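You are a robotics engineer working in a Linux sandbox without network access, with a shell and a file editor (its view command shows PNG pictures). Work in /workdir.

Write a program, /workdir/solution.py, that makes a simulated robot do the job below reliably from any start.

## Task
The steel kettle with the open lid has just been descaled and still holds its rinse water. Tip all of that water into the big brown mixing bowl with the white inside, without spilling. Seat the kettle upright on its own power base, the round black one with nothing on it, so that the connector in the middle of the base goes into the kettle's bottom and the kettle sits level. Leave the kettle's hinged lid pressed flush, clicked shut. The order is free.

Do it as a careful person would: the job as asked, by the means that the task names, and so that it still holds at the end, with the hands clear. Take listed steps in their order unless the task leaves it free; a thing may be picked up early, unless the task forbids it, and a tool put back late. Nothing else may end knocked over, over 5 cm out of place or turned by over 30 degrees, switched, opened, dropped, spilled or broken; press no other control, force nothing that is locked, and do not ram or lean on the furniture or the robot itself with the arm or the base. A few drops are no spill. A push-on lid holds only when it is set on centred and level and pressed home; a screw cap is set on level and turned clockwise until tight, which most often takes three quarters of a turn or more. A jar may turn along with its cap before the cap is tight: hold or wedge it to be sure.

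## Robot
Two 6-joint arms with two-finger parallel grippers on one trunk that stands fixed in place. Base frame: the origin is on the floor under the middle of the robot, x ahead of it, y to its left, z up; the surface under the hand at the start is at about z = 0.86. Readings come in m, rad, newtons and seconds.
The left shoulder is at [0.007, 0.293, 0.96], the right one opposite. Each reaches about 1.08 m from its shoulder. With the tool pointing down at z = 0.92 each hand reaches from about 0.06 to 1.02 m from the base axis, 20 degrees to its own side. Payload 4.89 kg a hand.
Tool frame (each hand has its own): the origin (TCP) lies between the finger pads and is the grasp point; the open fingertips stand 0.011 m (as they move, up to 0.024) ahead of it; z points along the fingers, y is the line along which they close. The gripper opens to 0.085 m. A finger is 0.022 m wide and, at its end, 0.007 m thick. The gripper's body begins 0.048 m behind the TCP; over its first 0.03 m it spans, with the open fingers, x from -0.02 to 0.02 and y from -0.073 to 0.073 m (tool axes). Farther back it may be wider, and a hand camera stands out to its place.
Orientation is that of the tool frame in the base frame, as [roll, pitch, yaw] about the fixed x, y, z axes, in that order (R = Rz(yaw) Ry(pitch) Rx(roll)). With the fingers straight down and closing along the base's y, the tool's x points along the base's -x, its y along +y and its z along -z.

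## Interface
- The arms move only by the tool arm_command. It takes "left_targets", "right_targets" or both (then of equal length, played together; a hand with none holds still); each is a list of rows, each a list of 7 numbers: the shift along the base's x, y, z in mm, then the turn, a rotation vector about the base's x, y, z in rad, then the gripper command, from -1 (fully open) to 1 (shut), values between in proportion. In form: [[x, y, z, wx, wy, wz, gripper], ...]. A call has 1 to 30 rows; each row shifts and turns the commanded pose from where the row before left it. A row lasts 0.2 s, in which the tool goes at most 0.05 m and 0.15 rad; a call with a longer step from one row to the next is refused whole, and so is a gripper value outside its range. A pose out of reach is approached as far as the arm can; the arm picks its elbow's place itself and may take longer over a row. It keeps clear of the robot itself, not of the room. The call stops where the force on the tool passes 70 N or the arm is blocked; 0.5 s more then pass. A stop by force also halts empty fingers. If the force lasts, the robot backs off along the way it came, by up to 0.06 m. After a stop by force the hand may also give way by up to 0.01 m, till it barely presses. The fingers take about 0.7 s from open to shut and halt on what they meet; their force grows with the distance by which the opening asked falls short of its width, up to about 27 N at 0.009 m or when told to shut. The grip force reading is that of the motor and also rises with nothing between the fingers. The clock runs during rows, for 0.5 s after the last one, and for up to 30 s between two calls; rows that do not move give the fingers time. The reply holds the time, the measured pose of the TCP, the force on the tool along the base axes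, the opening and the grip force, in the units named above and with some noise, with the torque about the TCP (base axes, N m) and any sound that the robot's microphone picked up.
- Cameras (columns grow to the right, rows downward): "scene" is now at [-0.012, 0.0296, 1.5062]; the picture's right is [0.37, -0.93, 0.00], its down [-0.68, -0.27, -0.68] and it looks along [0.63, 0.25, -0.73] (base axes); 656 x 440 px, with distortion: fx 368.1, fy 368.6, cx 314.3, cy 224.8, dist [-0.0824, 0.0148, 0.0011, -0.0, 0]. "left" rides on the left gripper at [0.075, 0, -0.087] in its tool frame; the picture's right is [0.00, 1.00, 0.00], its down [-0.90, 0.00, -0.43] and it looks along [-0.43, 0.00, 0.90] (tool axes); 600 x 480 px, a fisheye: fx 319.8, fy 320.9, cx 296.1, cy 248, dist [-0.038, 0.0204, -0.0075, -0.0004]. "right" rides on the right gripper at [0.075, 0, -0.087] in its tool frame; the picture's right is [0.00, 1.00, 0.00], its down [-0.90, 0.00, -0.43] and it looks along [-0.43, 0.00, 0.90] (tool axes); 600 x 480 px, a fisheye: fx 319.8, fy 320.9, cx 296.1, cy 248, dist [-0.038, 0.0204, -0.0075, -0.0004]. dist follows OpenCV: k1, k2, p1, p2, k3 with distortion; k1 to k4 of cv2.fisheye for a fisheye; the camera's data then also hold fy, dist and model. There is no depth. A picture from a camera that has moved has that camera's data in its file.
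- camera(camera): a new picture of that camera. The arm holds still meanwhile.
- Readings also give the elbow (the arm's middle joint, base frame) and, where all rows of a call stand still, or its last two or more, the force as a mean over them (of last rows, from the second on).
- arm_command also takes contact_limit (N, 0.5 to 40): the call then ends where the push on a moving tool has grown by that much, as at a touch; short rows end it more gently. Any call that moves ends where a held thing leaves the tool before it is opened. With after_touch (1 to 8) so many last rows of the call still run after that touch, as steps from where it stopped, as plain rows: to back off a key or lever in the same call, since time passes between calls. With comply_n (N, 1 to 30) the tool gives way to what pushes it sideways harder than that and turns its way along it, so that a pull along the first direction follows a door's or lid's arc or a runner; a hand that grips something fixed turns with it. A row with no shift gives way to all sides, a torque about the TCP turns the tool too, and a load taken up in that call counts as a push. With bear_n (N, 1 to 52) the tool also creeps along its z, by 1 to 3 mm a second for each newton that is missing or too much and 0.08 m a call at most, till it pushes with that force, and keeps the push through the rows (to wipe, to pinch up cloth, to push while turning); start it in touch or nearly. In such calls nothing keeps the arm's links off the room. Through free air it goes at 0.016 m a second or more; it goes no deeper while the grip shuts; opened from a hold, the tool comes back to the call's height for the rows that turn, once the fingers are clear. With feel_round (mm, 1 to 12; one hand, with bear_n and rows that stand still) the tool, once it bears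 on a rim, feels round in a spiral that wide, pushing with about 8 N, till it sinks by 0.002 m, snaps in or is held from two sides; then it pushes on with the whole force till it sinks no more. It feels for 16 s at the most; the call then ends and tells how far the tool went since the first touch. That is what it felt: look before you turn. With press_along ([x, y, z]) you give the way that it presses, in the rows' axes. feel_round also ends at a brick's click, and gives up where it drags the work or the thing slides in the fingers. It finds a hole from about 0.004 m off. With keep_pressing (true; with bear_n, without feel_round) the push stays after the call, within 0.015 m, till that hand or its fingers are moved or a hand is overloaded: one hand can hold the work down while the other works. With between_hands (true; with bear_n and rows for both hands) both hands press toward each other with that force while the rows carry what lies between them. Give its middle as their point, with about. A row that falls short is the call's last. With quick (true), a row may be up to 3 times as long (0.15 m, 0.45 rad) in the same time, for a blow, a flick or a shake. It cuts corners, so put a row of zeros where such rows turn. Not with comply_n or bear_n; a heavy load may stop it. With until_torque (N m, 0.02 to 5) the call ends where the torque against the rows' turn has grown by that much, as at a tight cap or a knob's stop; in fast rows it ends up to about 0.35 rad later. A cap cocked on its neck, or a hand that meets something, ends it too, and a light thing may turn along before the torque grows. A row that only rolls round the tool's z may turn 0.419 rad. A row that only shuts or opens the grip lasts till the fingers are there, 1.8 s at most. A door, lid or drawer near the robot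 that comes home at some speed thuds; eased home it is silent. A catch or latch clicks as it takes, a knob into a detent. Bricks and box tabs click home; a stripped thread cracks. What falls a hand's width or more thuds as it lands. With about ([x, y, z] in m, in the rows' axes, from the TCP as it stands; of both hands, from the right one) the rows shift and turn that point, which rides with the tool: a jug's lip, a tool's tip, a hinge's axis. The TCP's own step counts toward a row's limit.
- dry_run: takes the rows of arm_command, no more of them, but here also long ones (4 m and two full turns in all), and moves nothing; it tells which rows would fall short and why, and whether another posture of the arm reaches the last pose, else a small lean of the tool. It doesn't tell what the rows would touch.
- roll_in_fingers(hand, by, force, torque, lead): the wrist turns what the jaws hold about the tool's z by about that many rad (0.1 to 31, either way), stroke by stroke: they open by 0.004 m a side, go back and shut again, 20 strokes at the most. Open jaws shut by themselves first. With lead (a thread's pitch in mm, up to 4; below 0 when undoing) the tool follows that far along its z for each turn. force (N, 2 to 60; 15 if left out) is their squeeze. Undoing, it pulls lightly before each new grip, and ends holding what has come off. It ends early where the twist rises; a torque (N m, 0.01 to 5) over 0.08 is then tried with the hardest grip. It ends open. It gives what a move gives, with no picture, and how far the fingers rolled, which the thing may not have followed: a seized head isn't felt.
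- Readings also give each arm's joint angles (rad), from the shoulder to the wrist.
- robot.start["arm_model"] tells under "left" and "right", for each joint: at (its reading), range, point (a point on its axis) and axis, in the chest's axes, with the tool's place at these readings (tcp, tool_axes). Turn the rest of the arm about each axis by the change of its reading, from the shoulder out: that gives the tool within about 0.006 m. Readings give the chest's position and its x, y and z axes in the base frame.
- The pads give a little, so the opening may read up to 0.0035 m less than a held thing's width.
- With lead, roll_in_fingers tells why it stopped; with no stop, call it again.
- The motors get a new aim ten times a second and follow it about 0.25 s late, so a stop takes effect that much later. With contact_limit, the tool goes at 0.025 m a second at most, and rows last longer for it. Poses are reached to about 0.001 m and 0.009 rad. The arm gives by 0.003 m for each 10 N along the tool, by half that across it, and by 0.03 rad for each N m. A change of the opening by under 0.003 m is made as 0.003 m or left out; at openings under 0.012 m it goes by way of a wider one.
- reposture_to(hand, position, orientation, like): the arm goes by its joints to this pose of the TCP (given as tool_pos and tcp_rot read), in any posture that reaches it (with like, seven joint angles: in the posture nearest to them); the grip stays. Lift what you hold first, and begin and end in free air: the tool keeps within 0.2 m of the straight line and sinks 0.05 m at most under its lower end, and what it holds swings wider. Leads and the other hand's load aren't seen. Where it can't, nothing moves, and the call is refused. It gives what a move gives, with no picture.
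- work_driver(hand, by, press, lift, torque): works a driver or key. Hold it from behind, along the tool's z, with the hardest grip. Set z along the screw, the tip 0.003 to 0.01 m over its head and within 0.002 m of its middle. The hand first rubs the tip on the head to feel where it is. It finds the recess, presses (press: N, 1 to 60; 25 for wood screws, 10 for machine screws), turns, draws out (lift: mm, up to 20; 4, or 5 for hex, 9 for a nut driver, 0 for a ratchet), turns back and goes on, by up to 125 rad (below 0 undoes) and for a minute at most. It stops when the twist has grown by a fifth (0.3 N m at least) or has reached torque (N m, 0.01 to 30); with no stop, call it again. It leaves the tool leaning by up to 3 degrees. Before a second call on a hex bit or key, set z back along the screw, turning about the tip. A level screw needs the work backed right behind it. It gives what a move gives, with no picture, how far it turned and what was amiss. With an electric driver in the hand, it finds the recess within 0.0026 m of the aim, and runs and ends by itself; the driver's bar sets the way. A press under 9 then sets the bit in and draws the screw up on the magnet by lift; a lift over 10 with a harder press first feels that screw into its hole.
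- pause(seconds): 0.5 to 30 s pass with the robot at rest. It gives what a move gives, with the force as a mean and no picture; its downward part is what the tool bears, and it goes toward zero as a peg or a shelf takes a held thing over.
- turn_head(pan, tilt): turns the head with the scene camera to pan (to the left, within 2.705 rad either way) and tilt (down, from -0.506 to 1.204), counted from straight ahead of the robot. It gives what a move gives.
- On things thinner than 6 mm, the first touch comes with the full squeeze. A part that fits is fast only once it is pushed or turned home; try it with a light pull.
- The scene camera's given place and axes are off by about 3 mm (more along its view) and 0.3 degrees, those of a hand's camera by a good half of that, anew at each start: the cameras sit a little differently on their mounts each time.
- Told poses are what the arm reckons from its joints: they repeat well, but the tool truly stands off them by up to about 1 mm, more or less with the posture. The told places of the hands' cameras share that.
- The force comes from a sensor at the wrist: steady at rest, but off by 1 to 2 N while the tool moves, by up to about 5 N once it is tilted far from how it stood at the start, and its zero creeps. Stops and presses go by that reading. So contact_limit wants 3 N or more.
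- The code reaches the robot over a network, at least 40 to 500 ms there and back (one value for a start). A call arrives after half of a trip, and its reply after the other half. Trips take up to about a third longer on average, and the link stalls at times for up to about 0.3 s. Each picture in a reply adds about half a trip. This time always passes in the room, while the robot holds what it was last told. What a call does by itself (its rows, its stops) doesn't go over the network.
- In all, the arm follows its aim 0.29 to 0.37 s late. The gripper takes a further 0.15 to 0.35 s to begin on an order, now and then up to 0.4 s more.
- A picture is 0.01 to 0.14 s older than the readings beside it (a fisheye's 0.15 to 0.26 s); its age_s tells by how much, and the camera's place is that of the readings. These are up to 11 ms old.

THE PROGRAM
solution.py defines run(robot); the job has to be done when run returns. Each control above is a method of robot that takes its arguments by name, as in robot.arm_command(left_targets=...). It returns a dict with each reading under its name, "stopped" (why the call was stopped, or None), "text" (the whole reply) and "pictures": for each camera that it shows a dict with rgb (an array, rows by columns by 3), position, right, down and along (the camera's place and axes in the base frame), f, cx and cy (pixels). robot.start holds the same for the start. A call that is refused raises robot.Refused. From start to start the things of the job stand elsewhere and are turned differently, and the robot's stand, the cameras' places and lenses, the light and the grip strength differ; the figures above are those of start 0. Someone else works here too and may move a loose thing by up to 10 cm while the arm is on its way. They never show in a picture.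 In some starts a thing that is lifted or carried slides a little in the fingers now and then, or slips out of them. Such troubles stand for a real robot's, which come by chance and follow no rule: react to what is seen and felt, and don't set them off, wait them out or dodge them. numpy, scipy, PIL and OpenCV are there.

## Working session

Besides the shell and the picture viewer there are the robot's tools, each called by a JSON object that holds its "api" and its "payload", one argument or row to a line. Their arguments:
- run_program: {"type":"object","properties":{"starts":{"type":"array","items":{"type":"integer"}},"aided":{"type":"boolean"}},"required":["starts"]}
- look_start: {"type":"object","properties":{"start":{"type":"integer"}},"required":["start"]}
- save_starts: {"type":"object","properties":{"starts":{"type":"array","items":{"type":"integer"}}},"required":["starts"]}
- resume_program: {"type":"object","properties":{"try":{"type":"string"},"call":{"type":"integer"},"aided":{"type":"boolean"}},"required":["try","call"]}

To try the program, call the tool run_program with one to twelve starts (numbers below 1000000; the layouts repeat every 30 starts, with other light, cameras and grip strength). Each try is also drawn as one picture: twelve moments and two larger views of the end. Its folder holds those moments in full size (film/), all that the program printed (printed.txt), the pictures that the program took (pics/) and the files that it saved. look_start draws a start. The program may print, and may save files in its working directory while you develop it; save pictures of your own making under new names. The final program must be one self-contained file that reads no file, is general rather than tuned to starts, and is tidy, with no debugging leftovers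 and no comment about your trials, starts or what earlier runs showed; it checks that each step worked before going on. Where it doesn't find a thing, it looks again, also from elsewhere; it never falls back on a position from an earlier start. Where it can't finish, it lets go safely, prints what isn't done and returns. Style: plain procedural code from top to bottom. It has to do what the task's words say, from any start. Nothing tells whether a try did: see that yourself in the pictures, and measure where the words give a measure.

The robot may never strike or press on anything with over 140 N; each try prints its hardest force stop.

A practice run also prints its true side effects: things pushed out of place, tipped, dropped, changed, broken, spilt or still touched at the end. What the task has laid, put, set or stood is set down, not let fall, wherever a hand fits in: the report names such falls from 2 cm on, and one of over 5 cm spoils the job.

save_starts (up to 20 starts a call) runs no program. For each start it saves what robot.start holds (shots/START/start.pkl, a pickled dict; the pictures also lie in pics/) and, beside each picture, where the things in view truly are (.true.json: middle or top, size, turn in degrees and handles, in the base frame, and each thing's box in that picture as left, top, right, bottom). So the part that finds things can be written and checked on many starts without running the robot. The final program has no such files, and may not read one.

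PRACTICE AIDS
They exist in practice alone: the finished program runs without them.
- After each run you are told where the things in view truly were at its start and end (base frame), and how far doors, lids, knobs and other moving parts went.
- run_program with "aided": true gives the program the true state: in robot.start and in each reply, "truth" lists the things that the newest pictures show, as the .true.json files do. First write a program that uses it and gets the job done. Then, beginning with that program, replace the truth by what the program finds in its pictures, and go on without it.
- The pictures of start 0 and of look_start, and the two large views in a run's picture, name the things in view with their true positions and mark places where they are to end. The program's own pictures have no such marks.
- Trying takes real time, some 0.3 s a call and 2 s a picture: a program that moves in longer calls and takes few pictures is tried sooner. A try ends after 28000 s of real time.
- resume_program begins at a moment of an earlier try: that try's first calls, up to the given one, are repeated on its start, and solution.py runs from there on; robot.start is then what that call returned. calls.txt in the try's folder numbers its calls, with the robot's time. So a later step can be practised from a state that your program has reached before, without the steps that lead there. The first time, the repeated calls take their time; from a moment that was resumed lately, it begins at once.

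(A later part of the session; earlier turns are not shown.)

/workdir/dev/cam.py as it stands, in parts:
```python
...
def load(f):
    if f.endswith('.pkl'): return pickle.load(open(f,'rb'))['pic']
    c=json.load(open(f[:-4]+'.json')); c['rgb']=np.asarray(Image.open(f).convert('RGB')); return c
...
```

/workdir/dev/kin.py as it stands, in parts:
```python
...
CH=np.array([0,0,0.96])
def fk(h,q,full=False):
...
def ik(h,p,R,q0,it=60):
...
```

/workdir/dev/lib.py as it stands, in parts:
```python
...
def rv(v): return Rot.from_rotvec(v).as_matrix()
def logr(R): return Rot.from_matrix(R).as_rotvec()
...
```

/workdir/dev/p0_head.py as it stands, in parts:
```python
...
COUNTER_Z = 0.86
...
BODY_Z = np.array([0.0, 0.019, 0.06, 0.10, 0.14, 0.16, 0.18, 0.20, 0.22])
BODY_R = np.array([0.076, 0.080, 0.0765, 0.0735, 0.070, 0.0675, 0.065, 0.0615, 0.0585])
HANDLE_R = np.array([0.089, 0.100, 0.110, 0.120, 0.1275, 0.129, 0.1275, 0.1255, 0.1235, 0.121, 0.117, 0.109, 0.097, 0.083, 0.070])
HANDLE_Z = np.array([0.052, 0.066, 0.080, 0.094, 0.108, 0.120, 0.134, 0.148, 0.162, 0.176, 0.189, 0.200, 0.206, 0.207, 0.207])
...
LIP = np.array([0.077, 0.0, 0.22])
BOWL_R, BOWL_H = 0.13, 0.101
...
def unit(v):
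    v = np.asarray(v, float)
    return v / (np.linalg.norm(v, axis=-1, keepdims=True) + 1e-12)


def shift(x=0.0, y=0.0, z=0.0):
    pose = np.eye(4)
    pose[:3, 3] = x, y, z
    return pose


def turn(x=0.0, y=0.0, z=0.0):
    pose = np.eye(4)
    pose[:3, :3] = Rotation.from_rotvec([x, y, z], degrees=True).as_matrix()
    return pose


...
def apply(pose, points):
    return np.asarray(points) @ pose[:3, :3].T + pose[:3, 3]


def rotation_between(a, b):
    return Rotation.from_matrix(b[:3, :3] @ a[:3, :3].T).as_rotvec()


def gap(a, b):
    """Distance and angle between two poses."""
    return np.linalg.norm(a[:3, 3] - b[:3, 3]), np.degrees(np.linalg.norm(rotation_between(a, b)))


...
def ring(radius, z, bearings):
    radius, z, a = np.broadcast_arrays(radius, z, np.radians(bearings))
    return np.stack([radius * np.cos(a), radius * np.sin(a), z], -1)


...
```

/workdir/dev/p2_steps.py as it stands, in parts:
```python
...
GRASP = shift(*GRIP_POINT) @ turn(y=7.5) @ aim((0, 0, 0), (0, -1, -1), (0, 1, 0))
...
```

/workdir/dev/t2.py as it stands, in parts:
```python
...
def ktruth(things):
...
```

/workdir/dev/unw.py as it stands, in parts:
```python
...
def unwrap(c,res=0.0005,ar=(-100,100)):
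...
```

View /workdir/runs/013_start15/film.png

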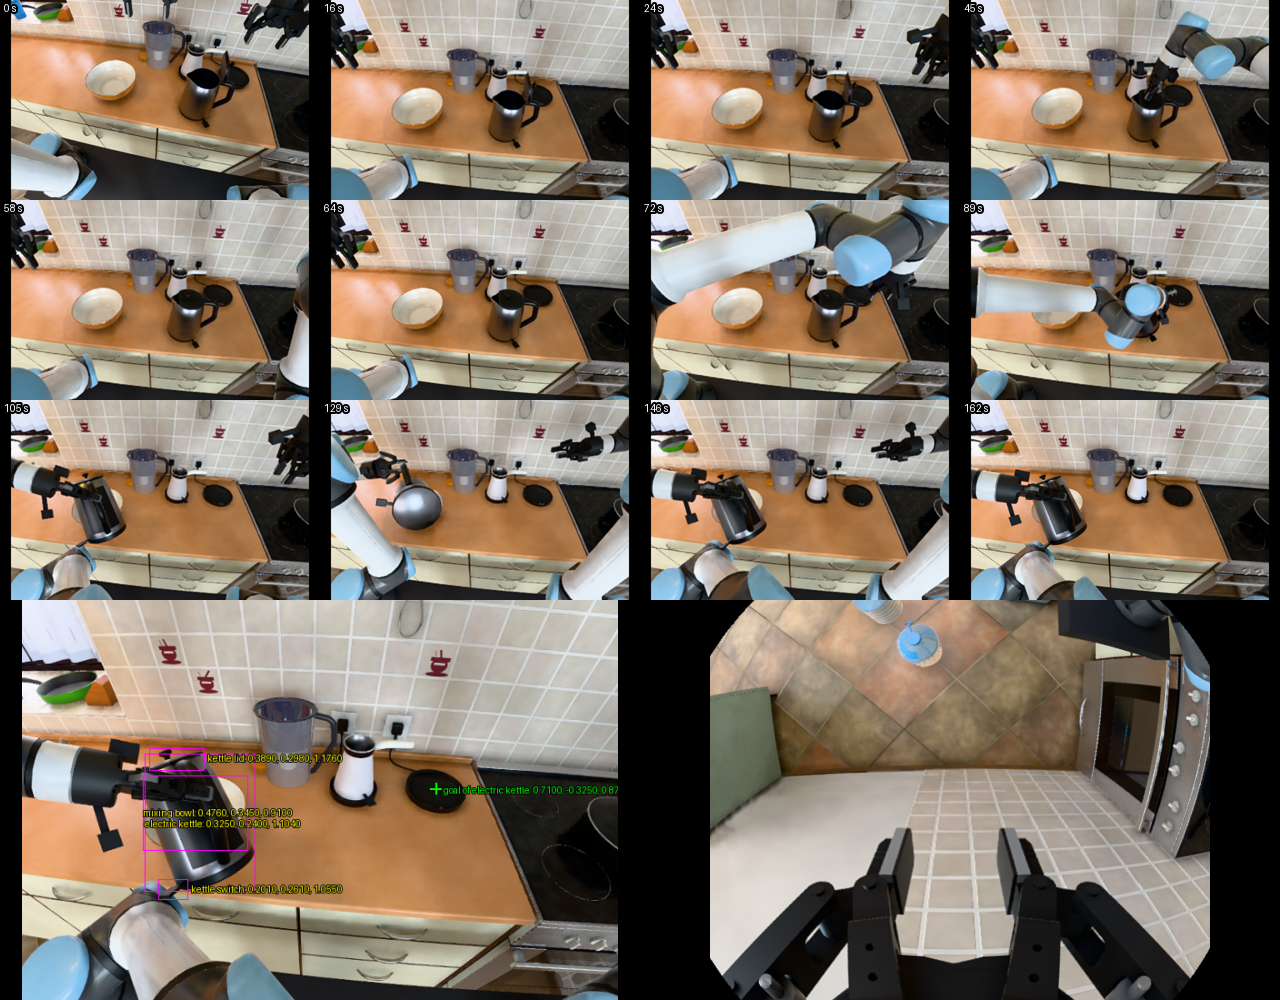

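```bash
cd /workdir/dev; cat kin.py park.py; echo ------; cat plan2.py | head -80; echo -----; cat vis.py t2.py
```

```text
import numpy as np, pickle
from lib import *
M=pickle.load(open('/workdir/shots/0/start.pkl','rb'))['arm_model']
CH=np.array([0,0,0.96])
def fk(h,q,full=False):
    m=M[h]; R=np.eye(3); t=np.zeros(3); pts=[]; axs=[]
    for i in range(7):
        a=np.array(m['axis'][i],float); p=np.array(m['point'][i],float)
        pts.append(R@p+t+CH); axs.append(R@a)
        if not a.any(): continue
        Q=rv(unit(a)*(q[i]-m['at'][i]))
        t=t+R@(p-Q@p); R=R@Q
    P=R@np.array(m['tcp'])+t+CH; T=R@np.array(m['tool_axes']).T
    return (P,T,np.array(pts),np.array(axs)) if full else (P,T)
def ik(h,p,R,q0,it=60):
    q=np.array(q0,float); idx=[0,1,3,4,5,6]
    for _ in range(it):
        P,T,pts,axs=fk(h,q,True)
        e=np.r_[p-P,logr(R@T.T)*0.3]
        if np.linalg.norm(e)<1e-5: break
        J=np.array([np.r_[np.cross(axs[i],P-pts[i]),axs[i]*0.3] for i in idx]).T
        dq=J.T@np.linalg.solve(J@J.T+1e-4*np.eye(6),e)
        q[idx]+=dq*min(1,0.3/np.abs(dq).max())
    rg=np.array(M[h]['range'])
    lim=bool(((q<rg[:,0]-1e-6)|(q>rg[:,1]+1e-6)).any())
    return q,np.linalg.norm(e),lim
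def track(h,q,poses,verbose=True):
    out=[]
    for name,p,R in poses:
        p0,R0=fk(h,q); w=logr(R@R0.T); worst=0; L=False; smin=9
        n=max(2,int(max(np.linalg.norm(p-p0)/0.03,np.linalg.norm(w)/0.1)))
        for s in np.linspace(0,1,n+1)[1:]:
            q,e,lim=ik(h,p0+s*(p-p0),rv(w*s)@R0,q); worst=max(worst,e); L|=lim; smin=min(smin,abs(np.sin(q[5])))
        P,T,pts,axs=fk(h,q,True)
        if verbose: print(f'{name:10s} q',q.round(2),f'err {worst:.4f} lim {L} sin5 {smin:.2f}','elbow',pts[3].round(2),'w1',pts[4].round(2),'w2',pts[5].round(2),'w3',pts[6].round(2))
        out.append((q,worst,L,smin))
    return q,out
if __name__=='__main__':
    np.set_printoptions(suppress=True,linewidth=200)
    q0=M['right']['at']
    for pitch in (0,30,60):
        a=np.radians(pitch)
        z=np.array([0,np.cos(a),-np.sin(a)]); x=np.array([0,np.sin(a),np.cos(a)])
        for sg in (1,-1):
            print('A pitch',pitch,'cam',sg)
            R=frame(z,sg*x); H=np.array([0.49,-0.176,1.0]); lip=np.array([0.49,0.03,1.08])
            P=[('pre',H-0.12*z+[0,0,0.1],R),('grasp',H,R)]
            L=np.array([0.5,0.42,1.03])
            for t in (0,60,90,115):
                Q=rv([-np.radians(t),0,0]); P.append((f'tilt{t}',L+Q@(H-lip)+[0,0,0.1*(t==0)],Q@R))
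            track('right',q0,P)
import kin
from kin import fk, ik, M, CH
exec(open('p0_head.py').read()); 
src=open('p2_steps.py').read(); exec(src[:src.index('class Trouble')])
np.set_printoptions(suppress=True,linewidth=200,precision=3)
def seg(a,b,r,n=8): return np.c_[a+np.linspace(0,1,n)[:,None]*(b-a),np.full(n,r)]
def balls(h,q):
    P,T,p,ax=fk(h,q,True); off=p[1]-p[0]; o=unit(off)
    eu=p[3]+off*(0.131/0.138); z=T[:,2]; wc=P-0.242*z
    return np.vstack([seg(p[0],p[1]+0.03*o,0.06,4),seg(p[1],eu,0.055,12),seg(eu+0.02*o,p[3],0.06,4),seg(p[3],p[4],0.04,12),seg(p[4]+0.02*o,p[5],0.04,4),
        seg(p[5]-0.02*unit(wc-p[5]),wc,0.04,4),seg(wc-0.03*z,P-0.07*z,0.04,6),seg(P-0.05*z-0.05*T[:,1],P-0.05*z+0.05*T[:,1],0.02,3),[[*(P+T@[0.075,0,-0.087]),0.025]]])
def dist(A,B): return (np.linalg.norm(A[:,None,:3]-B[None,:,:3],axis=2)-A[:,None,3]-B[None,:,3]).min()
def follow(h,q,poses):
    out=[]
    for P in poses:
        p0,R0=fk(h,q); w=kin.logr(P[:3,:3]@R0.T); p=P[:3,3]
        n=max(1,int(max(np.linalg.norm(p-p0)/0.04,np.linalg.norm(w)/0.12)))
        for s in np.linspace(0,1,n+1)[1:]:
            q,e,lim=ik(h,p0+s*(p-p0),kin.rv(w*s)@R0,q); out.append((q,e,lim))
    return q,out
if __name__=='__main__':
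    K=shift(0.49,-0.05,0.86)@turn(z=90)
    qr=[-1.894,-0.464,0,1.641,1.178,1.574,-0.326]
    q,o=follow('left',M['left']['at'],[K@aim((GRIP_POINT[0],0.10,0.39),(0,-1,-6),(0,1,0))])
    q,o=follow('left',q,[K@shift(y=0.08,z=0.02)@GRASP,K@GRASP])
    for a in o: print(fk('left',a[0])[0],round(dist(balls('left',a[0]),balls('right',qr)),3))
    q7,_=follow('right',M['right']['at'],[aim((0.36,-0.5,1.3),(0,0,-1),(-1,0,0))])
    for p in ((0.3446,-0.1754,1.186),(0.49,-0.176,1.0)):
        P=K@GRASP; P[:3,3]=p; q,_=follow('left',q,[P]); print('run7',q7,dist(balls('left',q),balls('right',q7)))
    L={}
    for kx,ky in ((0.49,-0.05),(0.44,-0.1),(0.49,-0.2),(0.42,-0.18),(0.38,-0.1)):
        K=shift(kx,ky,0.86)@turn(z=90)
        q,_=follow('left',M['left']['at'],[K@aim((GRIP_POINT[0],0.10,0.39),(0,-1,-6),(0,1,0))])
        q,o=follow('left',q,[K@shift(y=0.08,z=0.02)@GRASP,K@GRASP]); L[kx,ky]=np.vstack([balls('left',a[0]) for a in o]); print(kx,ky,max(a[1] for a in o),q,o[0][0])
    for q0 in (0.8,0.4,0,-0.4,-1.2,-1.6,-2.0,-2.4,-2.8):
        for q1 in (-1.0,-0.6,-0.3,0,0.3):
            q3=1.3-q1*0.6; q=[q0,q1,0,q3,q3+q1,1.57,0]; B=balls('right',q)
            print(q0,q1,np.array([dist(A,B) for A in L.values()]).round(2),'tcp',fk('right',q)[0].round(2),'xmin',(B[:,0]-B[:,3]).min().round(2),'y',(B[:,1]-B[:,3]).min().round(2),(B[:,1]+B[:,3]).max().round(2))
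------
from plan import *
h='left'; q0=M[h]['at']
gp,gR=grasp(55)
for kx,ky in ((0.44,-0.1),(0.54,-0.1),(0.49,0.0)):
    K=Rz(np.pi/2); p=np.array([kx,ky,0.86])+K@gp; R=K@gR
    qg,o=track(h,q0,[('pre',p-0.1*R[:,2],R),('grasp',p,R)],False)
    print(kx,ky)
    for psi in (-90,-60,-40,-20,0,20,45,70,90):
        K=Rz(np.radians(psi)); B=np.array([kx+0.27,ky-0.225,0.877])
        q,o=track(h,qg,[('a',np.array([kx,ky,0.92])+K@gp,K@gR),('b',B+[0,0,0.04]+K@gp,K@gR),('c',B+K@gp,K@gR),('d',B+K@gp-0.08*(K@gR)[:,2],K@gR)],False)
        Q=np.array([a[0] for a in o]); C=np.array([clear(h,a[0],kx-0.49,ky+0.05) for a in o]).min(0)
        print(f'   psi {psi:4d} err {max(a[1] for a in o):.3f} lim {int(any(a[2] for a in o))} sin {min(a[3] for a in o):.2f} elbow {Q[:,3].min():.2f} w1 {Q[:,4].min():.1f}..{Q[:,4].max():.1f} w3 {Q[:,6].min():.1f}..{Q[:,6].max():.1f}',C.round(2))
-----
exec(open('/workdir/dev/p0_head.py').read()); exec(open('/workdir/dev/p1_vision.py').read())
import pickle, json, glob, time
from PIL import Image
np.set_printoptions(suppress=True,linewidth=200,precision=1)
def loadp(f):
    if f.endswith('.pkl'): return prepare(pickle.load(open(f,'rb'))['pic'])
    c={k:(np.array(v) if isinstance(v,list) else v) for k,v in json.load(open(f[:-4]+'.json')).items()}; c['rgb']=np.asarray(Image.open(f).convert('RGB')); return prepare(c)
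def draw(pic,items,sc=1,gam=0.7):
    im=cv2.resize((255*(pic['rgb']/255)**gam).astype('uint8'),None,fx=sc,fy=sc,interpolation=cv2.INTER_CUBIC)
    for ch,edges,pose in items:
        pts,n,seen,off,st=find_edges(pic,ch,edges,pose,3)
        for p,o,s in zip(project(pic,apply(pose,pts))[0],off,st):
            col=(0,255,0) if s>0.5 and abs(o)<1.5 else (255,255,0) if s>0.5 else (255,0,0)
            cv2.circle(im,tuple(np.round((p+0.5)*sc*16-8).astype(int)),16,col,-1,cv2.LINE_AA,4)
    return im
def tile(f,ims,cols):
    h=max(i.shape[0] for i in ims); w=max(i.shape[1] for i in ims)
    ims=[np.pad(i,((0,h-i.shape[0]),(0,w-i.shape[1]),(0,0))) for i in ims]; ims+=[ims[0]*0]*(-len(ims)%cols)
    Image.fromarray(np.vstack([np.hstack(ims[i:i+cols]) for i in range(0,len(ims),cols)])).save(f)
def diff(a,b):
    return np.r_[(b[:3,3]-a[:3,3])*1000,np.degrees(rotation_between(a,b))]
from vis import *
import sys
def ktruth(things):
    T={t['name']:t for t in things}
    if 'electric kettle' not in T or 'kettle lid' not in T: return None,None,T
    k=T['electric kettle']; l=T['kettle lid']
    A=[[-0.0325,0,0.11],[-0.126,0,0.14],[-0.063,0,0.219]]; B=[k['centre'],k['handles'][0],l['pivot']]
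    if 'kettle switch' in T: A.append([-0.037,0.064,0.022]); B.append(T['kettle switch']['pivot'])
    A=np.array(A);B=np.array(B)
    R=Rotation.align_vectors(B-B.mean(0),A-A.mean(0))[0].as_matrix()
    P=np.eye(4); P[:3,:3]=R; P[:3,3]=B.mean(0)-R@A.mean(0)
    return P,l['now'],T
if __name__=='__main__':
    ims=[]
    for f in sorted(glob.glob('/workdir/runs/00[789]_start0/snap*.pkl')):
        d=pickle.load(open(f,'rb')); pic=prepare(d['pic'])
        K,lid,T=ktruth(d['r']['truth'])
        if K is None: print(f[14:],'no truth',list(T)); continue
        lid=LID_OPEN if lid>40 else 0.0
        g=K@shift(0.004,-0.004,0)@turn(z=2)
        a,qa=fit_kettle([pic],g,lid,STANDING); b,qb=fit_kettle([pic],g,lid,LOOSE)
        s=''
        if 'kettle base' in T:
            A=shift(0.76,-0.275,0.86); c,qc=fit([pic],'light',base_edges,A@shift(0.004,0.004),SLIDING); s=f'base {diff(A,c)[:2]} {qc:.2f}'
        print(f[14:].ljust(40),diff(K,a)[[0,1,5]],f'{qa:.2f}',diff(K,b),f'{qb:.2f}',s)
        if any(k in f for k in sys.argv[1:]): ims.append(draw(pic,[('light',lambda e:kettle_edges(e,lid),b),('light',base_edges,shift(0.76,-0.275,0.86))]))
    if ims: tile('/tmp/a.png',ims,3)
```

```bash
cd /workdir; ls shots | tr '\n' ' '; python3 - <<'E'
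import json,glob,pickle
import numpy as np
for s in range(30):
    fs=glob.glob(f'/workdir/shots/{s}/pics/*scene.true.json')
    if not fs: continue
    T=json.load(open(fs[0]))
    T=T if isinstance(T,list) else T.get('things',T)
    d={t['name']:t for t in T}
    g=lambda n:(d[n].get('centre') or d[n].get('top')) if n in d else None
    print(s,g('electric kettle'),g('mixing bowl'),g('kettle base'))
S=pickle.load(open('/workdir/shots/0/start.pkl','rb'))
print(S['arm_model']['left'])
E
```

```text
0 1 10 11 12 13 14 15 16 17 18 19 2 3 4 5 6 7 8 9 0 [0.49, -0.083, 0.97] [0.483, 0.468, 0.91] [0.76, -0.275, 0.877]
1 [0.49, -0.082, 0.97] [0.499, 0.303, 0.91] [0.76, -0.275, 0.877]
2 [0.49, -0.083, 0.97] [0.49, 0.35, 0.91] [0.76, -0.275, 0.877]
3 [0.49, -0.133, 0.97] [0.518, 0.272, 0.91] [0.76, -0.325, 0.877]
4 [0.49, -0.033, 0.97] [0.608, 0.536, 0.91] [0.76, -0.225, 0.877]
5 [0.54, -0.033, 0.97] [0.543, 0.417, 0.91] [0.81, -0.225, 0.877]
6 [0.54, -0.082, 0.97] [0.611, 0.384, 0.91] [0.81, -0.275, 0.877]
7 [0.49, -0.033, 0.97] [0.457, 0.435, 0.91] [0.76, -0.225, 0.877]
8 [0.49, -0.132, 0.97] [0.547, 0.283, 0.91] [0.76, -0.325, 0.877]
9 [0.54, -0.132, 0.97] [0.589, 0.302, 0.91] [0.81, -0.325, 0.877]
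10 [0.49, -0.033, 0.97] [0.596, 0.545, 0.91] [0.76, -0.225, 0.877]
11 [0.49, -0.133, 0.97] [0.493, 0.41, 0.91] [0.76, -0.325, 0.877]
12 [0.49, -0.083, 0.97] [0.466, 0.48, 0.91] [0.76, -0.275, 0.877]
13 [0.49, -0.133, 0.97] [0.511, 0.367, 0.91] [0.76, -0.325, 0.877]
14 [0.49, -0.082, 0.97] [0.468, 0.395, 0.91] [0.76, -0.275, 0.877]
15 [0.44, -0.133, 0.97] [0.476, 0.345, 0.91] [0.71, -0.325, 0.877]
16 [0.49, -0.083, 0.97] [0.508, 0.35, 0.91] [0.76, -0.275, 0.877]
17 [0.49, -0.083, 0.97] [0.481, 0.36, 0.91] [0.76, -0.275, 0.877]
18 [0.49, -0.082, 0.97] [0.531, 0.328, 0.91] [0.76, -0.275, 0.877]
19 [0.44, -0.082, 0.97] [0.452, 0.394, 0.91] [0.71, -0.275, 0.877]
{'at': [0.39497, -0.21241, 0.0, 1.431, 1.21929, 1.5694, 0.39567], 'range': [[-2.96706, 2.96706], [-1.65806, 1.95477], [0.0, 0.0], [0.03491, 2.86234], [-1.15192, 4.76475], [-2.96706, 2.96706], [-3.05433, 3.05433]], 'point': [[0.06, 0.42, 0.0], [0.0069, 0.2926, 0.0], [0.0069, 0.2926, 0.0], [-0.0254, 0.448, 0.4155], [0.3143, 0.3064, 0.5506], [0.2654, 0.1892, 0.5506], [0.3577, 0.1506, 0.4507]], 'axis': [[0.0, 0.0, -1.0], [0.3847, 0.923, 0.0], [0.0, 0.0, 0.0], [0.3847, 0.923, 0.0], [-0.3847, -0.923, 0.0], [0.923, -0.3847, 0.0005], [0.0, 0.0015, 1.0]], 'slides': [False, False, False, False, False, False, False], 'tcp': [0.3577, 0.1504, 0.3087], 'tool_axes': [[-1.0, -0.0007, 0.0], [-0.0007, 1.0, -0.0015], [0.0, -0.0015, -1.0]]}
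```

```bash
cd /workdir/dev; cat > geo.py <<'E'
import kin, pickle, glob
from kin import fk, ik, M, CH
exec(open('/workdir/dev/p0_head.py').read())
src=open('/workdir/dev/p2_steps.py').read(); exec(src[:src.index('class Trouble')])
np.set_printoptions(suppress=True,linewidth=220,precision=3)
def seg(a,b,r,n=8): return np.c_[a+np.linspace(0,1,n)[:,None]*(b-a),np.full(n,r)]
def links(h,q):
    P,T,p,ax=fk(h,q,True); off=p[1]-p[0]; o=unit(off)
    eu=p[3]+off*(0.131/0.138); z=T[:,2]; wc=P-0.242*z
    return dict(sh=np.vstack([seg(p[0]-[0,0,0.16],p[0]+[0,0,0.02],0.06,5),seg(p[0],p[1]+0.02*o,0.06,5)]),up=seg(p[1],eu,0.05,16),el=seg(eu+0.01*o,p[3],0.06,5),fo=seg(p[3],p[4],0.04,16),w1=seg(p[4]-0.015*o,p[5],0.04,5),
        w2=seg(p[5]-0.02*unit(wc-p[5]),wc,0.04,5),gr=np.vstack([seg(wc-0.03*z,P-0.07*z,0.04,8),seg(P-0.05*z-0.05*T[:,1],P-0.05*z+0.05*T[:,1],0.02,3),[[*(P+T@[0.075,0,-0.087]),0.025]]]))
def dist(A,B): return (np.linalg.norm(A[:,None,:3]-B[None,:,:3],axis=2)-A[:,None,3]-B[None,:,3]).min()
KB=np.vstack([ring(np.interp(z,BODY_Z,BODY_R),z,np.arange(0,360,15)) for z in np.linspace(0,0.22,8)]+[ring(0.03,0.0,np.arange(0,360,60)),[[0.0135,0,0.255],[0.077,0,0.22]],ring(np.array([0.10,0.127]),0.025,120.0),ring(HANDLE_R+0.011,HANDLE_Z,180.)])
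def kball(K): return np.c_[apply(K,KB),np.zeros(len(KB))]
def follow(h,q,poses):
    out=[]
    for P in poses:
        p0,R0=fk(h,q); w=kin.logr(P[:3,:3]@R0.T); p=P[:3,3]
        n=max(1,int(max(np.linalg.norm(p-p0)/0.04,np.linalg.norm(w)/0.12)))
        for s in np.linspace(0,1,n+1)[1:]:
            q,e,lim=ik(h,p0+s*(p-p0),kin.rv(w*s)@R0,q); out.append((q,e,lim))
    return q,out
def tpose(h,q):
    P,T=fk(h,q); X=shift(*P); X[:3,:3]=T; return X
def selfd(L):
    return {a+'-'+b:round(dist(L[a],L[b]),3) for a,b in (('sh','w1'),('sh','w2'),('sh','gr'),('up','w1'),('up','w2'),('up','gr'),('fo','gr'),('fo','w2'),('el','gr'))}
if __name__=='__main__':
    from t2 import ktruth
    for f in ['013_start15/snap09_left','013_start15/snap11_left','013_start15/snap13_left','013_start19/snap09_left','013_start19/snap16_left','013_start1/snap12_left','013_start3/snap13_left','013_start1/snap14_left','013_start1/snap16_left']:
        d=pickle.load(open('/workdir/runs/'+f+'.pkl','rb')); q=np.array(d['r']['left_joint angles']); K=ktruth(d['T'].values())[0]
        L=links('left',q); print(f,q,selfd(L)); print('     kettle',{k:round(dist(v,kball(K)),3) for k,v in L.items()})
    d=pickle.load(open('/workdir/runs/013_start19/snap10_left.pkl','rb')); q=np.array(d['r']['left_joint angles'])
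    def ob(x,y,tilt):
        yaw=np.degrees(np.arctan2(y-0.42,x-0.06))+45; short=0.035
        height = BOWL_H + 0.03 + np.clip((BOWL_R - short) / np.tan(np.radians(tilt)), 0, 0.18)
        return shift(x, y, COUNTER_Z + height) @ turn(z=yaw) @ shift(x=-short) @ turn(y=tilt) @ shift(*-LIP)
    q,o=follow('left',q,[shift(z=0.18)@d['kettle']@turn(y=35)@d['hold'],ob(0.45,0.398,35)@d['hold']])
    for a in o: print(fk('left',a[0])[0],a[0],selfd(links('left',a[0])))
E
python3 geo.py 2>&1 | sed 's/np.float64//g'
```

```text
013_start15/snap09_left [1.  0.5 0.  1.6 2.7 2.2 0.9] {'sh-w1': (0.474), 'sh-w2': (0.46), 'sh-gr': (0.571), 'up-w1': (0.302), 'up-w2': (0.293), 'up-gr': (0.338), 'fo-gr': (0.066), 'fo-w2': (0.047), 'el-gr': (0.328)}
     kettle {'sh': (0.503), 'up': (0.424), 'el': (0.379), 'fo': (0.026), 'w1': (0.02), 'w2': (0.121), 'gr': (0.001)}
013_start15/snap11_left [-0.8 -0.8  0.   2.   0.4  0.8 -1.7] {'sh-w1': (0.319), 'sh-w2': (0.286), 'sh-gr': (0.161), 'up-w1': (0.265), 'up-w2': (0.262), 'up-gr': (0.121), 'fo-gr': (0.067), 'fo-w2': (0.047), 'el-gr': (0.243)}
     kettle {'sh': (0.027), 'up': (0.034), 'el': (0.259), 'fo': (0.295), 'w1': (0.208), 'w2': (0.153), 'gr': (0.001)}
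013_start15/snap13_left [-0.8 -0.5  0.   2.   0.4  0.8 -1.6] {'sh-w1': (0.316), 'sh-w2': (0.279), 'sh-gr': (0.165), 'up-w1': (0.263), 'up-w2': (0.256), 'up-gr': (0.118), 'fo-gr': (0.067), 'fo-w2': (0.047), 'el-gr': (0.238)}
     kettle {'sh': (0.021), 'up': (0.034), 'el': (0.253), 'fo': (0.297), 'w1': (0.213), 'w2': (0.167), 'gr': (0.013)}
013_start19/snap09_left [1.  0.5 0.  1.7 2.8 2.2 0.9] {'sh-w1': (0.431), 'sh-w2': (0.418), 'sh-gr': (0.528), 'up-w1': (0.298), 'up-w2': (0.288), 'up-gr': (0.33), 'fo-gr': (0.066), 'fo-w2': (0.047), 'el-gr': (0.319)}
     kettle {'sh': (0.464), 'up': (0.421), 'el': (0.382), 'fo': (0.027), 'w1': (0.02), 'w2': (0.122), 'gr': (0.001)}
013_start19/snap16_left [1.  0.5 0.  1.7 2.7 2.2 1. ] {'sh-w1': (0.445), 'sh-w2': (0.431), 'sh-gr': (0.544), 'up-w1': (0.3), 'up-w2': (0.29), 'up-gr': (0.337), 'fo-gr': (0.064), 'fo-w2': (0.047), 'el-gr': (0.327)}
     kettle {'sh': (0.464), 'up': (0.417), 'el': (0.375), 'fo': (0.026), 'w1': (0.019), 'w2': (0.126), 'gr': (0.005)}
013_start1/snap12_left [0.9 0.5 0.  1.6 2.8 2.1 0.8] {'sh-w1': (0.45), 'sh-w2': (0.437), 'sh-gr': (0.545), 'up-w1': (0.301), 'up-w2': (0.292), 'up-gr': (0.328), 'fo-gr': (0.068), 'fo-w2': (0.047), 'el-gr': (0.318)}
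     kettle {'sh': (0.496), 'up': (0.433), 'el': (0.39), 'fo': (0.034), 'w1': (0.027), 'w2': (0.124), 'gr': (0.0)}
013_start3/snap13_left [1.  0.6 0.  1.5 2.7 2.1 0.9] {'sh-w1': (0.492), 'sh-w2': (0.478), 'sh-gr': (0.585), 'up-w1': (0.302), 'up-w2': (0.294), 'up-gr': (0.335), 'fo-gr': (0.067), 'fo-w2': (0.047), 'el-gr': (0.325)}
     kettle {'sh': (0.532), 'up': (0.43), 'el': (0.385), 'fo': (0.03), 'w1': (0.024), 'w2': (0.123), 'gr': (0.002)}
013_start1/snap14_left [-0.5 -0.7  0.   2.   0.7  0.7 -1.5] {'sh-w1': (0.306), 'sh-w2': (0.298), 'sh-gr': (0.162), 'up-w1': (0.258), 'up-w2': (0.254), 'up-gr': (0.146), 'fo-gr': (0.066), 'fo-w2': (0.047), 'el-gr': (0.291)}
     kettle {'sh': (0.063), 'up': (0.08), 'el': (0.335), 'fo': (0.279), 'w1': (0.19), 'w2': (0.127), 'gr': (-0.002)}
013_start1/snap16_left [-0.5 -0.4  0.   2.   0.5  0.7 -1.5] {'sh-w1': (0.324), 'sh-w2': (0.298), 'sh-gr': (0.173), 'up-w1': (0.266), 'up-w2': (0.265), 'up-gr': (0.139), 'fo-gr': (0.066), 'fo-w2': (0.047), 'el-gr': (0.259)}
     kettle {'sh': (0.058), 'up': (0.067), 'el': (0.299), 'fo': (0.279), 'w1': (0.189), 'w2': (0.127), 'gr': (-0.002)}
[ 0.4 -0.1  1.1] [0.8 0.1 0.  2.  3.  1.8 1. ] {'sh-w1': (0.341), 'sh-w2': (0.332), 'sh-gr': (0.438), 'up-w1': (0.271), 'up-w2': (0.26), 'up-gr': (0.299), 'fo-gr': (0.079), 'fo-w2': (0.047), 'el-gr': (0.292)}
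[ 0.4 -0.1  1.2] [0.8 0.  0.  1.9 2.9 1.8 1. ] {'sh-w1': (0.349), 'sh-w2': (0.342), 'sh-gr': (0.449), 'up-w1': (0.275), 'up-w2': (0.264), 'up-gr': (0.305), 'fo-gr': (0.08), 'fo-w2': (0.047), 'el-gr': (0.298)}
[ 0.4 -0.1  1.2] [ 0.8 -0.   0.   1.9  2.9  1.7  1. ] {'sh-w1': (0.36), 'sh-w2': (0.354), 'sh-gr': (0.463), 'up-w1': (0.28), 'up-w2': (0.269), 'up-gr': (0.312), 'fo-gr': (0.081), 'fo-w2': (0.047), 'el-gr': (0.303)}
[ 0.4 -0.   1.2] [ 0.7 -0.2  0.   2.   2.9  1.5  0.9] {'sh-w1': (0.314), 'sh-w2': (0.309), 'sh-gr': (0.421), 'up-w1': (0.259), 'up-w2': (0.246), 'up-gr': (0.303), 'fo-gr': (0.082), 'fo-w2': (0.047), 'el-gr': (0.302)}
[0.4 0.  1.2] [ 0.5 -0.3  0.   2.2  2.9  1.3  0.8] {'sh-w1': (0.272), 'sh-w2': (0.268), 'sh-gr': (0.385), 'up-w1': (0.237), 'up-w2': (0.221), 'up-gr': (0.295), 'fo-gr': (0.079), 'fo-w2': (0.047), 'el-gr': (0.306)}
[0.4 0.  1.2] [ 0.4 -0.5  0.   2.3  2.7  1.1  0.6] {'sh-w1': (0.236), 'sh-w2': (0.233), 'sh-gr': (0.329), 'up-w1': (0.215), 'up-w2': (0.197), 'up-gr': (0.29), 'fo-gr': (0.074), 'fo-w2': (0.047), 'el-gr': (0.319)}
[0.4 0.1 1.2] [ 0.2 -0.6  0.   2.3  2.5  0.9  0.4] {'sh-w1': (0.21), 'sh-w2': (0.209), 'sh-gr': (0.27), 'up-w1': (0.197), 'up-w2': (0.178), 'up-gr': (0.28), 'fo-gr': (0.069), 'fo-w2': (0.047), 'el-gr': (0.343)}
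[0.3 0.1 1.2] [-0.1 -0.8  0.   2.3  2.   0.6 -0.1] {'sh-w1': (0.207), 'sh-w2': (0.213), 'sh-gr': (0.217), 'up-w1': (0.196), 'up-w2': (0.177), 'up-gr': (0.229), 'fo-gr': (0.065), 'fo-w2': (0.047), 'el-gr': (0.379)}
[0.3 0.2 1.2] [-0.4 -0.9  0.   2.2  1.2  0.6 -0.8] {'sh-w1': (0.251), 'sh-w2': (0.271), 'sh-gr': (0.176), 'up-w1': (0.226), 'up-w2': (0.216), 'up-gr': (0.179), 'fo-gr': (0.063), 'fo-w2': (0.047), 'el-gr': (0.335)}
[0.3 0.2 1.2] [-0.7 -0.9  0.   2.1  0.6  0.7 -1.4] {'sh-w1': (0.294), 'sh-w2': (0.273), 'sh-gr': (0.153), 'up-w1': (0.252), 'up-w2': (0.25), 'up-gr': (0.127), 'fo-gr': (0.066), 'fo-w2': (0.047), 'el-gr': (0.267)}
[0.3 0.2 1.2] [-0.9 -0.8  0.   2.   0.4  0.9 -1.8] {'sh-w1': (0.306), 'sh-w2': (0.267), 'sh-gr': (0.141), 'up-w1': (0.259), 'up-w2': (0.246), 'up-gr': (0.095), 'fo-gr': (0.07), 'fo-w2': (0.047), 'el-gr': (0.213)}
```

```bash
cd /workdir/dev; cat > geo2.py <<'E'
from geo import *
def closed(h,P,sgn):
    """joint points for wrist branch sgn; returns dict of links or None"""
    s=1 if h=='left' else -1
    S=np.array([0.06,0.42*s,0.96]); z=P[:3,2]; p=P[:3,3]; wc=p-0.242*z
    d=wc-S; r=np.hypot(d[0],d[1])
    if r<0.14: return None
    hd=np.arctan2(d[1],d[0])+s*np.arcsin(0.134/r)
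    f=np.array([np.cos(hd),np.sin(hd),0]); a=s*np.array([-np.sin(hd),np.cos(hd),0])
    u=np.cross(a,z)*s; sn=np.linalg.norm(u); u=-sgn*u/sn*-1
    w2=wc-0.1*u; w1=w2+0.127*a
    X=(w1-S)@f; Z=w1[2]-S[2]; D=np.hypot(X,Z)
    if D>0.812 or D<0.13: return None
    ang=np.arctan2(Z,X)+np.arccos((0.425**2+D*D-0.392**2)/(2*0.425*D))
    e=S+0.425*(np.cos(ang)*f+[0,0,np.sin(ang)]); o=-a
    p1=S+0.138*o; eu=e+0.138*o; el=e+0.007*o
    T=P[:3,:3]
    L=dict(sh=np.vstack([seg(S-[0,0,0.16],S+[0,0,0.02],0.06,5),seg(S,p1+0.02*o,0.06,5)]),up=seg(p1,eu,0.05,12),el=seg(eu+0.01*o,el,0.06,5),fo=seg(el,w1,0.04,14),w1=seg(w1-0.03*o,w2,0.042,5),
        w2=seg(w2-0.02*u,wc,0.04,5),gr=np.vstack([seg(wc-0.03*z,p-0.07*z,0.04,8),seg(p-0.05*z-0.05*T[:,1],p-0.05*z+0.05*T[:,1],0.02,3),[[*(p+T@[0.075,0,-0.087]),0.025]]]))
    q4=np.arctan2(u[2],u@f); q6=np.arctan2(u@T[:,1],u@T[:,0])
    return L,dict(hd=np.degrees(hd),lift=np.degrees(ang),sin=sn,D=D,u=np.degrees(q4),q6=np.degrees(q6),w1=w1,e=eu)
POLE=seg(np.array([-0.05,0,0.9]),np.array([-0.05,0,1.5]),0.04,20)
if __name__=='__main__':
    for f in ['013_start15/snap09_left','013_start15/snap11_left','013_start1/snap16_left']:
        d=pickle.load(open('/workdir/runs/'+f+'.pkl','rb')); q=np.array(d['r']['left_joint angles'])
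        print(q,fk('left',q,True)[2][4]); 
        for sg in (1,-1): L,i=closed('left',tpose('left',q),sg); print(sg,i,dist(L['el'],POLE))
    d=pickle.load(open('/workdir/runs/013_start19/snap10_left.pkl','rb'))
    for p in ([0.299, 0.1823, 1.1917],[0.3022, 0.1779, 1.1959]):
        P=turn(z=41)@turn(y=35)@d['hold']; P[:3,3]=p
        for sg in (1,-1): L,i=closed('left',P,sg); print(sg,i,dist(L['el'],POLE))
E
python3 geo2.py 2>&1 | sed 's/np.float64//g' | sed -E 's/([0-9]\.[0-9]{3})[0-9]+/\1/g'
```

```text
[1.038 0.545 0.    1.567 2.662 2.168 0.927] [ 0.337 -0.063  1.121]
1 {'hd': (-59.470), 'lift': (38.032), 'sin': (0.826), 'D': (0.773), 'u': (-148.494), 'q6': (53.108), 'w1': array([ 0.423, -0.21 ,  1.226]), 'e': array([0.111, 0.062, 1.222])} 0.062
-1 {'hd': (-59.470), 'lift': (58.776), 'sin': (0.826), 'D': (0.579), 'u': (31.505), 'q6': (-126.891), 'w1': array([ 0.337, -0.063,  1.121]), 'e': array([0.053, 0.16 , 1.323])} 0.081
[-0.826 -0.782  0.     2.011  0.414  0.799 -1.679] [0.113 0.467 1.393]
1 {'hd': (47.343), 'lift': (113.821), 'sin': (0.716), 'D': (0.354), 'u': (133.290), 'q6': (-96.211), 'w1': array([0.205, 0.567, 1.247]), 'e': array([0.045, 0.2  , 1.349])} 0.119
-1 {'hd': (47.343), 'lift': (134.803), 'sin': (0.716), 'D': (0.438), 'u': (-46.709), 'q6': (83.788), 'w1': array([0.112, 0.467, 1.393]), 'e': array([-0.041,  0.106,  1.262])} 0.001
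[-0.476 -0.426  0.     2.002  0.503  0.73  -1.532] [0.256 0.513 1.345]
1 {'hd': (27.284), 'lift': (92.100), 'sin': (0.666), 'D': (0.375), 'u': (118.512), 'q6': (-87.781), 'w1': array([0.34 , 0.557, 1.169]), 'e': array([0.109, 0.29 , 1.385])} 0.225
-1 {'hd': (27.284), 'lift': (114.407), 'sin': (0.666), 'D': (0.441), 'u': (-61.487), 'q6': (92.218), 'w1': array([0.256, 0.513, 1.345]), 'e': array([-0.033,  0.217,  1.347])} 0.109
1 {'hd': (29.553), 'lift': (106.943), 'sin': (0.615), 'D': (0.397), 'u': (147.832), 'q6': (-76.257), 'w1': array([0.285, 0.54 , 1.265]), 'e': array([0.02 , 0.239, 1.367])} 0.142
-1 {'hd': (29.553), 'lift': (133.553), 'sin': (0.615), 'D': (0.419), 'u': (-32.167), 'q6': (103.742), 'w1': array([0.138, 0.456, 1.371]), 'e': array([-0.127,  0.156,  1.268])} 0.063
1 {'hd': (27.761), 'lift': (106.208), 'sin': (0.603), 'D': (0.406), 'u': (149.827), 'q6': (-73.740), 'w1': array([0.295, 0.536, 1.272]), 'e': array([0.019, 0.243, 1.368])} 0.145
-1 {'hd': (27.761), 'lift': (133.049), 'sin': (0.603), 'D': (0.421), 'u': (-30.172), 'q6': (106.259), 'w1': array([0.142, 0.455, 1.372]), 'e': array([-0.132,  0.163,  1.271])} 0.072
```

```bash
cd /workdir/dev; cat > geo3.py <<'E'
from geo2 import *
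import sys
def ob(x,y,yaw,tilt,short=0.035,up=0):
    height = BOWL_H + 0.03 + up*np.clip((70-tilt)/30,0,1) + np.clip((BOWL_R - short) / np.tan(np.radians(tilt)), 0, 0.18)
    return shift(x, y, COUNTER_Z + height) @ turn(z=yaw) @ shift(x=-short) @ turn(y=tilt) @ shift(*-LIP)
def interp(Ks):
    out=[Ks[0]]
    for a,b in zip(Ks,Ks[1:]):
        d,an=gap(a,b); n=int(max(d/0.04,an/8))+1; w=rotation_between(a,b)
        for s in np.linspace(0,1,n+1)[1:]:
            P=shift(*(a[:3,3]+s*(b[:3,3]-a[:3,3]))); P[:3,:3]=Rotation.from_rotvec(w*s).as_matrix()@a[:3,:3]; out.append(P)
    return out
def evalp(h,tools,G,sg,bowl=None):
    m={}; us=[]; q6=[]
    def upd(k,v): m[k]=min(m.get(k,9),v)
    for P in tools:
        r=closed(h,P,sg)
        if r is None: return None
        L,i=r; Kb=kball(P@np.linalg.inv(G))
        upd('sin',i['sin']); us.append(i['u']-0*i['lift']); q6.append(i['q6'])
        for k in ('sh','up','fo','w1','el'): upd('k'+k,dist(L[k],Kb))
        upd('pole',min(dist(L[k],POLE) for k in ('el','up','fo')))
        upd('fo-gr',dist(L['fo'],L['gr'])); upd('up-w',min(dist(np.vstack([L['up'],L['sh']]),L[k]) for k in ('w1','w2','gr')))
        A=np.vstack([L[k] for k in ('fo','w1','w2','gr')]); upd('low',(A[:,2]-A[:,3]).min()-0.96); upd('reach',0.817-i['D'])
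    us=np.degrees(np.unwrap(np.radians(us))); q6=np.degrees(np.unwrap(np.radians(q6)))
    m['u']=(round(us.min()),round(us.max())); m['q6']=(round(q6.min()),round(q6.max()))
    return m
def fmt(m): return 'unreach' if m is None else ' '.join(f'{k} {v:.2f}' if not isinstance(v,tuple) else f'{k} {v}' for k,v in m.items())
if __name__=='__main__':
    for bx,by in ((0.42,0.3),(0.45,0.4),(0.43,0.55),(0.62,0.55),(0.6,0.28)):
        for sg in (-1,1):
            for yaw in (0,20,40,60,80,100,120,140):
                m=evalp('left',interp([ob(bx,by,yaw,t)@GRASP for t in range(35,126,10)]),GRASP,sg)
                if m and min(v for k,v in m.items() if k not in('u','q6','sin'))>0.0: print(bx,by,sg,yaw,fmt(m))
        print()
E
python3 geo3.py 2>&1
```

```text
0.42 0.3 -1 40 sin 0.61 ksh 0.03 kup 0.03 kfo 0.20 kw1 0.18 kel 0.11 pole 0.05 fo-gr 0.06 up-w 0.10 low 0.07 reach 0.35 u (-135, -31) q6 (87, 105)
0.42 0.3 -1 60 sin 0.25 ksh 0.12 kup 0.08 kfo 0.21 kw1 0.16 kel 0.14 pole 0.07 fo-gr 0.06 up-w 0.09 low 0.07 reach 0.42 u (-147, 40) q6 (-289, -169)
0.42 0.3 -1 80 sin 0.11 ksh 0.14 kup 0.13 kfo 0.14 kw1 0.09 kel 0.18 pole 0.13 fo-gr 0.02 up-w 0.07 low 0.07 reach 0.48 u (57, 198) q6 (-139, 47)
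0.42 0.3 -1 100 sin 0.47 ksh 0.14 kup 0.15 kfo 0.09 kw1 0.09 kel 0.22 pole 0.16 fo-gr 0.02 up-w 0.01 low 0.04 reach 0.44 u (58, 158) q6 (-125, 8)
0.42 0.3 1 40 sin 0.61 ksh 0.03 kup 0.02 kfo 0.18 kw1 0.09 kel 0.10 pole 0.10 fo-gr 0.03 up-w 0.04 low 0.00 reach 0.47 u (45, 149) q6 (-93, -75)
0.42 0.3 1 60 sin 0.25 ksh 0.12 kup 0.08 kfo 0.21 kw1 0.09 kel 0.14 pole 0.14 fo-gr 0.02 up-w 0.07 low 0.02 reach 0.34 u (-327, -140) q6 (-109, 11)
0.42 0.3 1 80 sin 0.11 ksh 0.14 kup 0.16 kfo 0.18 kw1 0.13 kel 0.22 pole 0.01 fo-gr 0.05 up-w 0.01 low 0.06 reach 0.30 u (-123, 18) q6 (41, 227)
0.42 0.3 1 120 sin 0.88 ksh 0.19 kup 0.21 kfo 0.15 kw1 0.15 kel 0.35 pole 0.09 fo-gr 0.07 up-w 0.03 low 0.07 reach 0.19 u (-124, -57) q6 (67, 140)
0.42 0.3 1 140 sin 0.81 ksh 0.29 kup 0.30 kfo 0.13 kw1 0.12 kel 0.29 pole 0.18 fo-gr 0.06 up-w 0.08 low 0.07 reach 0.14 u (-130, -59) q6 (79, 112)

0.45 0.4 -1 60 sin 0.50 ksh 0.07 kup 0.05 kfo 0.22 kw1 0.18 kel 0.12 pole 0.01 fo-gr 0.06 up-w 0.11 low 0.07 reach 0.36 u (-138, -10) q6 (82, 130)
0.45 0.4 -1 80 sin 0.14 ksh 0.14 kup 0.10 kfo 0.19 kw1 0.15 kel 0.15 pole 0.02 fo-gr 0.06 up-w 0.09 low 0.07 reach 0.43 u (-154, 47) q6 (-297, -158)
0.45 0.4 -1 100 sin 0.23 ksh 0.15 kup 0.15 kfo 0.13 kw1 0.09 kel 0.19 pole 0.13 fo-gr 0.02 up-w 0.07 low 0.06 reach 0.48 u (58, 180) q6 (-135, 32)
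0.45 0.4 -1 120 sin 0.60 ksh 0.16 kup 0.16 kfo 0.08 kw1 0.08 kel 0.23 pole 0.17 fo-gr 0.03 up-w 0.00 low 0.01 reach 0.42 u (58, 142) q6 (-122, -12)
0.45 0.4 1 60 sin 0.50 ksh 0.07 kup 0.04 kfo 0.19 kw1 0.09 kel 0.11 pole 0.11 fo-gr 0.02 up-w 0.06 low 0.01 reach 0.42 u (42, 170) q6 (-98, -50)
0.45 0.4 1 80 sin 0.14 ksh 0.14 kup 0.10 kfo 0.21 kw1 0.09 kel 0.16 pole 0.13 fo-gr 0.02 up-w 0.06 low 0.03 reach 0.33 u (-334, -133) q6 (-117, 22)
0.45 0.4 1 140 sin 0.90 ksh 0.23 kup 0.25 kfo 0.14 kw1 0.14 kel 0.34 pole 0.06 fo-gr 0.07 up-w 0.05 low 0.07 reach 0.17 u (-125, -61) q6 (69, 131)

0.43 0.55 -1 120 sin 0.19 ksh 0.16 kup 0.15 kfo 0.13 kw1 0.09 kel 0.19 pole 0.10 fo-gr 0.02 up-w 0.08 low 0.07 reach 0.48 u (57, 183) q6 (-137, 36)
0.43 0.55 -1 140 sin 0.56 ksh 0.16 kup 0.16 kfo 0.08 kw1 0.08 kel 0.23 pole 0.16 fo-gr 0.02 up-w 0.01 low 0.02 reach 0.43 u (58, 145) q6 (-124, -8)
0.43 0.55 1 80 sin 0.54 ksh 0.06 kup 0.04 kfo 0.19 kw1 0.09 kel 0.11 pole 0.15 fo-gr 0.03 up-w 0.05 low 0.00 reach 0.43 u (43, 162) q6 (-96, -59)
0.43 0.55 1 100 sin 0.18 ksh 0.14 kup 0.10 kfo 0.21 kw1 0.09 kel 0.16 pole 0.13 fo-gr 0.02 up-w 0.07 low 0.03 reach 0.33 u (-332, -136) q6 (-115, 17)
0.43 0.55 1 120 sin 0.19 ksh 0.16 kup 0.18 kfo 0.18 kw1 0.14 kel 0.26 pole 0.02 fo-gr 0.06 up-w 0.03 low 0.07 reach 0.28 u (-123, 3) q6 (43, 216)

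0.62 0.55 -1 40 sin 0.74 ksh 0.17 kup 0.02 kfo 0.13 kw1 0.18 kel 0.01 pole 0.20 fo-gr 0.06 up-w 0.13 low 0.07 reach 0.08 u (-130, -47) q6 (83, 94)
0.62 0.55 -1 60 sin 0.49 ksh 0.19 kup 0.08 kfo 0.20 kw1 0.18 kel 0.06 pole 0.13 fo-gr 0.06 up-w 0.14 low 0.07 reach 0.14 u (-143, -19) q6 (77, 120)
0.62 0.55 -1 80 sin 0.14 ksh 0.27 kup 0.15 kfo 0.23 kw1 0.17 kel 0.13 pole 0.15 fo-gr 0.05 up-w 0.15 low 0.07 reach 0.20 u (-167, 29) q6 (48, 177)
0.62 0.55 -1 100 sin 0.26 ksh 0.36 kup 0.21 kfo 0.17 kw1 0.09 kel 0.19 pole 0.20 fo-gr 0.02 up-w 0.16 low 0.04 reach 0.30 u (52, 159) q6 (-151, 8)
0.62 0.55 1 60 sin 0.49 ksh 0.19 kup 0.12 kfo 0.20 kw1 0.09 kel 0.11 pole 0.28 fo-gr 0.02 up-w 0.15 low 0.01 reach 0.28 u (37, 161) q6 (-103, -60)
0.62 0.55 1 80 sin 0.14 ksh 0.27 kup 0.21 kfo 0.21 kw1 0.09 kel 0.21 pole 0.25 fo-gr 0.02 up-w 0.18 low 0.06 reach 0.23 u (-347, -151) q6 (-132, -3)
0.62 0.55 1 100 sin 0.26 ksh 0.36 kup 0.31 kfo 0.20 kw1 0.16 kel 0.32 pole 0.23 fo-gr 0.05 up-w 0.20 low 0.07 reach 0.20 u (-128, -21) q6 (29, 188)
0.62 0.55 1 120 sin 0.64 ksh 0.39 kup 0.39 kfo 0.18 kw1 0.17 kel 0.41 pole 0.22 fo-gr 0.06 up-w 0.20 low 0.07 reach 0.15 u (-122, -48) q6 (46, 156)
0.62 0.55 1 140 sin 0.92 ksh 0.42 kup 0.39 kfo 0.16 kw1 0.16 kel 0.36 pole 0.21 fo-gr 0.06 up-w 0.20 low 0.07 reach 0.08 u (-122, -59) q6 (58, 135)

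0.6 0.28 -1 20 sin 0.69 ksh 0.16 kup 0.04 kfo 0.16 kw1 0.19 kel 0.03 pole 0.14 fo-gr 0.06 up-w 0.13 low 0.07 reach 0.11 u (-133, -41) q6 (89, 92)
0.6 0.28 -1 40 sin 0.38 ksh 0.20 kup 0.10 kfo 0.23 kw1 0.18 kel 0.09 pole 0.15 fo-gr 0.06 up-w 0.14 low 0.07 reach 0.18 u (-149, -2) q6 (69, 140)
0.6 0.28 -1 60 sin 0.03 ksh 0.29 kup 0.16 kfo 0.21 kw1 0.15 kel 0.15 pole 0.17 fo-gr 0.04 up-w 0.15 low 0.07 reach 0.25 u (-177, 41) q6 (-328, -160)
0.6 0.28 -1 80 sin 0.39 ksh 0.36 kup 0.22 kfo 0.15 kw1 0.09 kel 0.21 pole 0.19 fo-gr 0.02 up-w 0.16 low 0.02 reach 0.35 u (55, 149) q6 (-143, -3)
0.6 0.28 1 40 sin 0.38 ksh 0.20 kup 0.14 kfo 0.20 kw1 0.09 kel 0.14 pole 0.22 fo-gr 0.02 up-w 0.15 low 0.02 reach 0.28 u (31, 178) q6 (-111, -40)
0.6 0.28 1 60 sin 0.03 ksh 0.29 kup 0.24 kfo 0.21 kw1 0.13 kel 0.24 pole 0.20 fo-gr 0.03 up-w 0.20 low 0.07 reach 0.23 u (-357, -139) q6 (-148, 20)
0.6 0.28 1 80 sin 0.39 ksh 0.36 kup 0.33 kfo 0.19 kw1 0.16 kel 0.35 pole 0.18 fo-gr 0.05 up-w 0.19 low 0.07 reach 0.19 u (-125, -31) q6 (37, 177)
0.6 0.28 1 100 sin 0.75 ksh 0.38 kup 0.40 kfo 0.17 kw1 0.16 kel 0.40 pole 0.17 fo-gr 0.06 up-w 0.19 low 0.07 reach 0.14 u (-121, -53) q6 (51, 148)
0.6 0.28 1 120 sin 0.96 ksh 0.42 kup 0.37 kfo 0.15 kw1 0.15 kel 0.34 pole 0.17 fo-gr 0.07 up-w 0.20 low 0.07 reach 0.07 u (-123, -61) q6 (62, 129)
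0.6 0.28 1 140 sin 0.85 ksh 0.46 kup 0.28 kfo 0.13 kw1 0.13 kel 0.24 pole 0.18 fo-gr 0.05 up-w 0.20 low 0.07 reach 0.01 u (-128, -60) q6 (74, 112)
```

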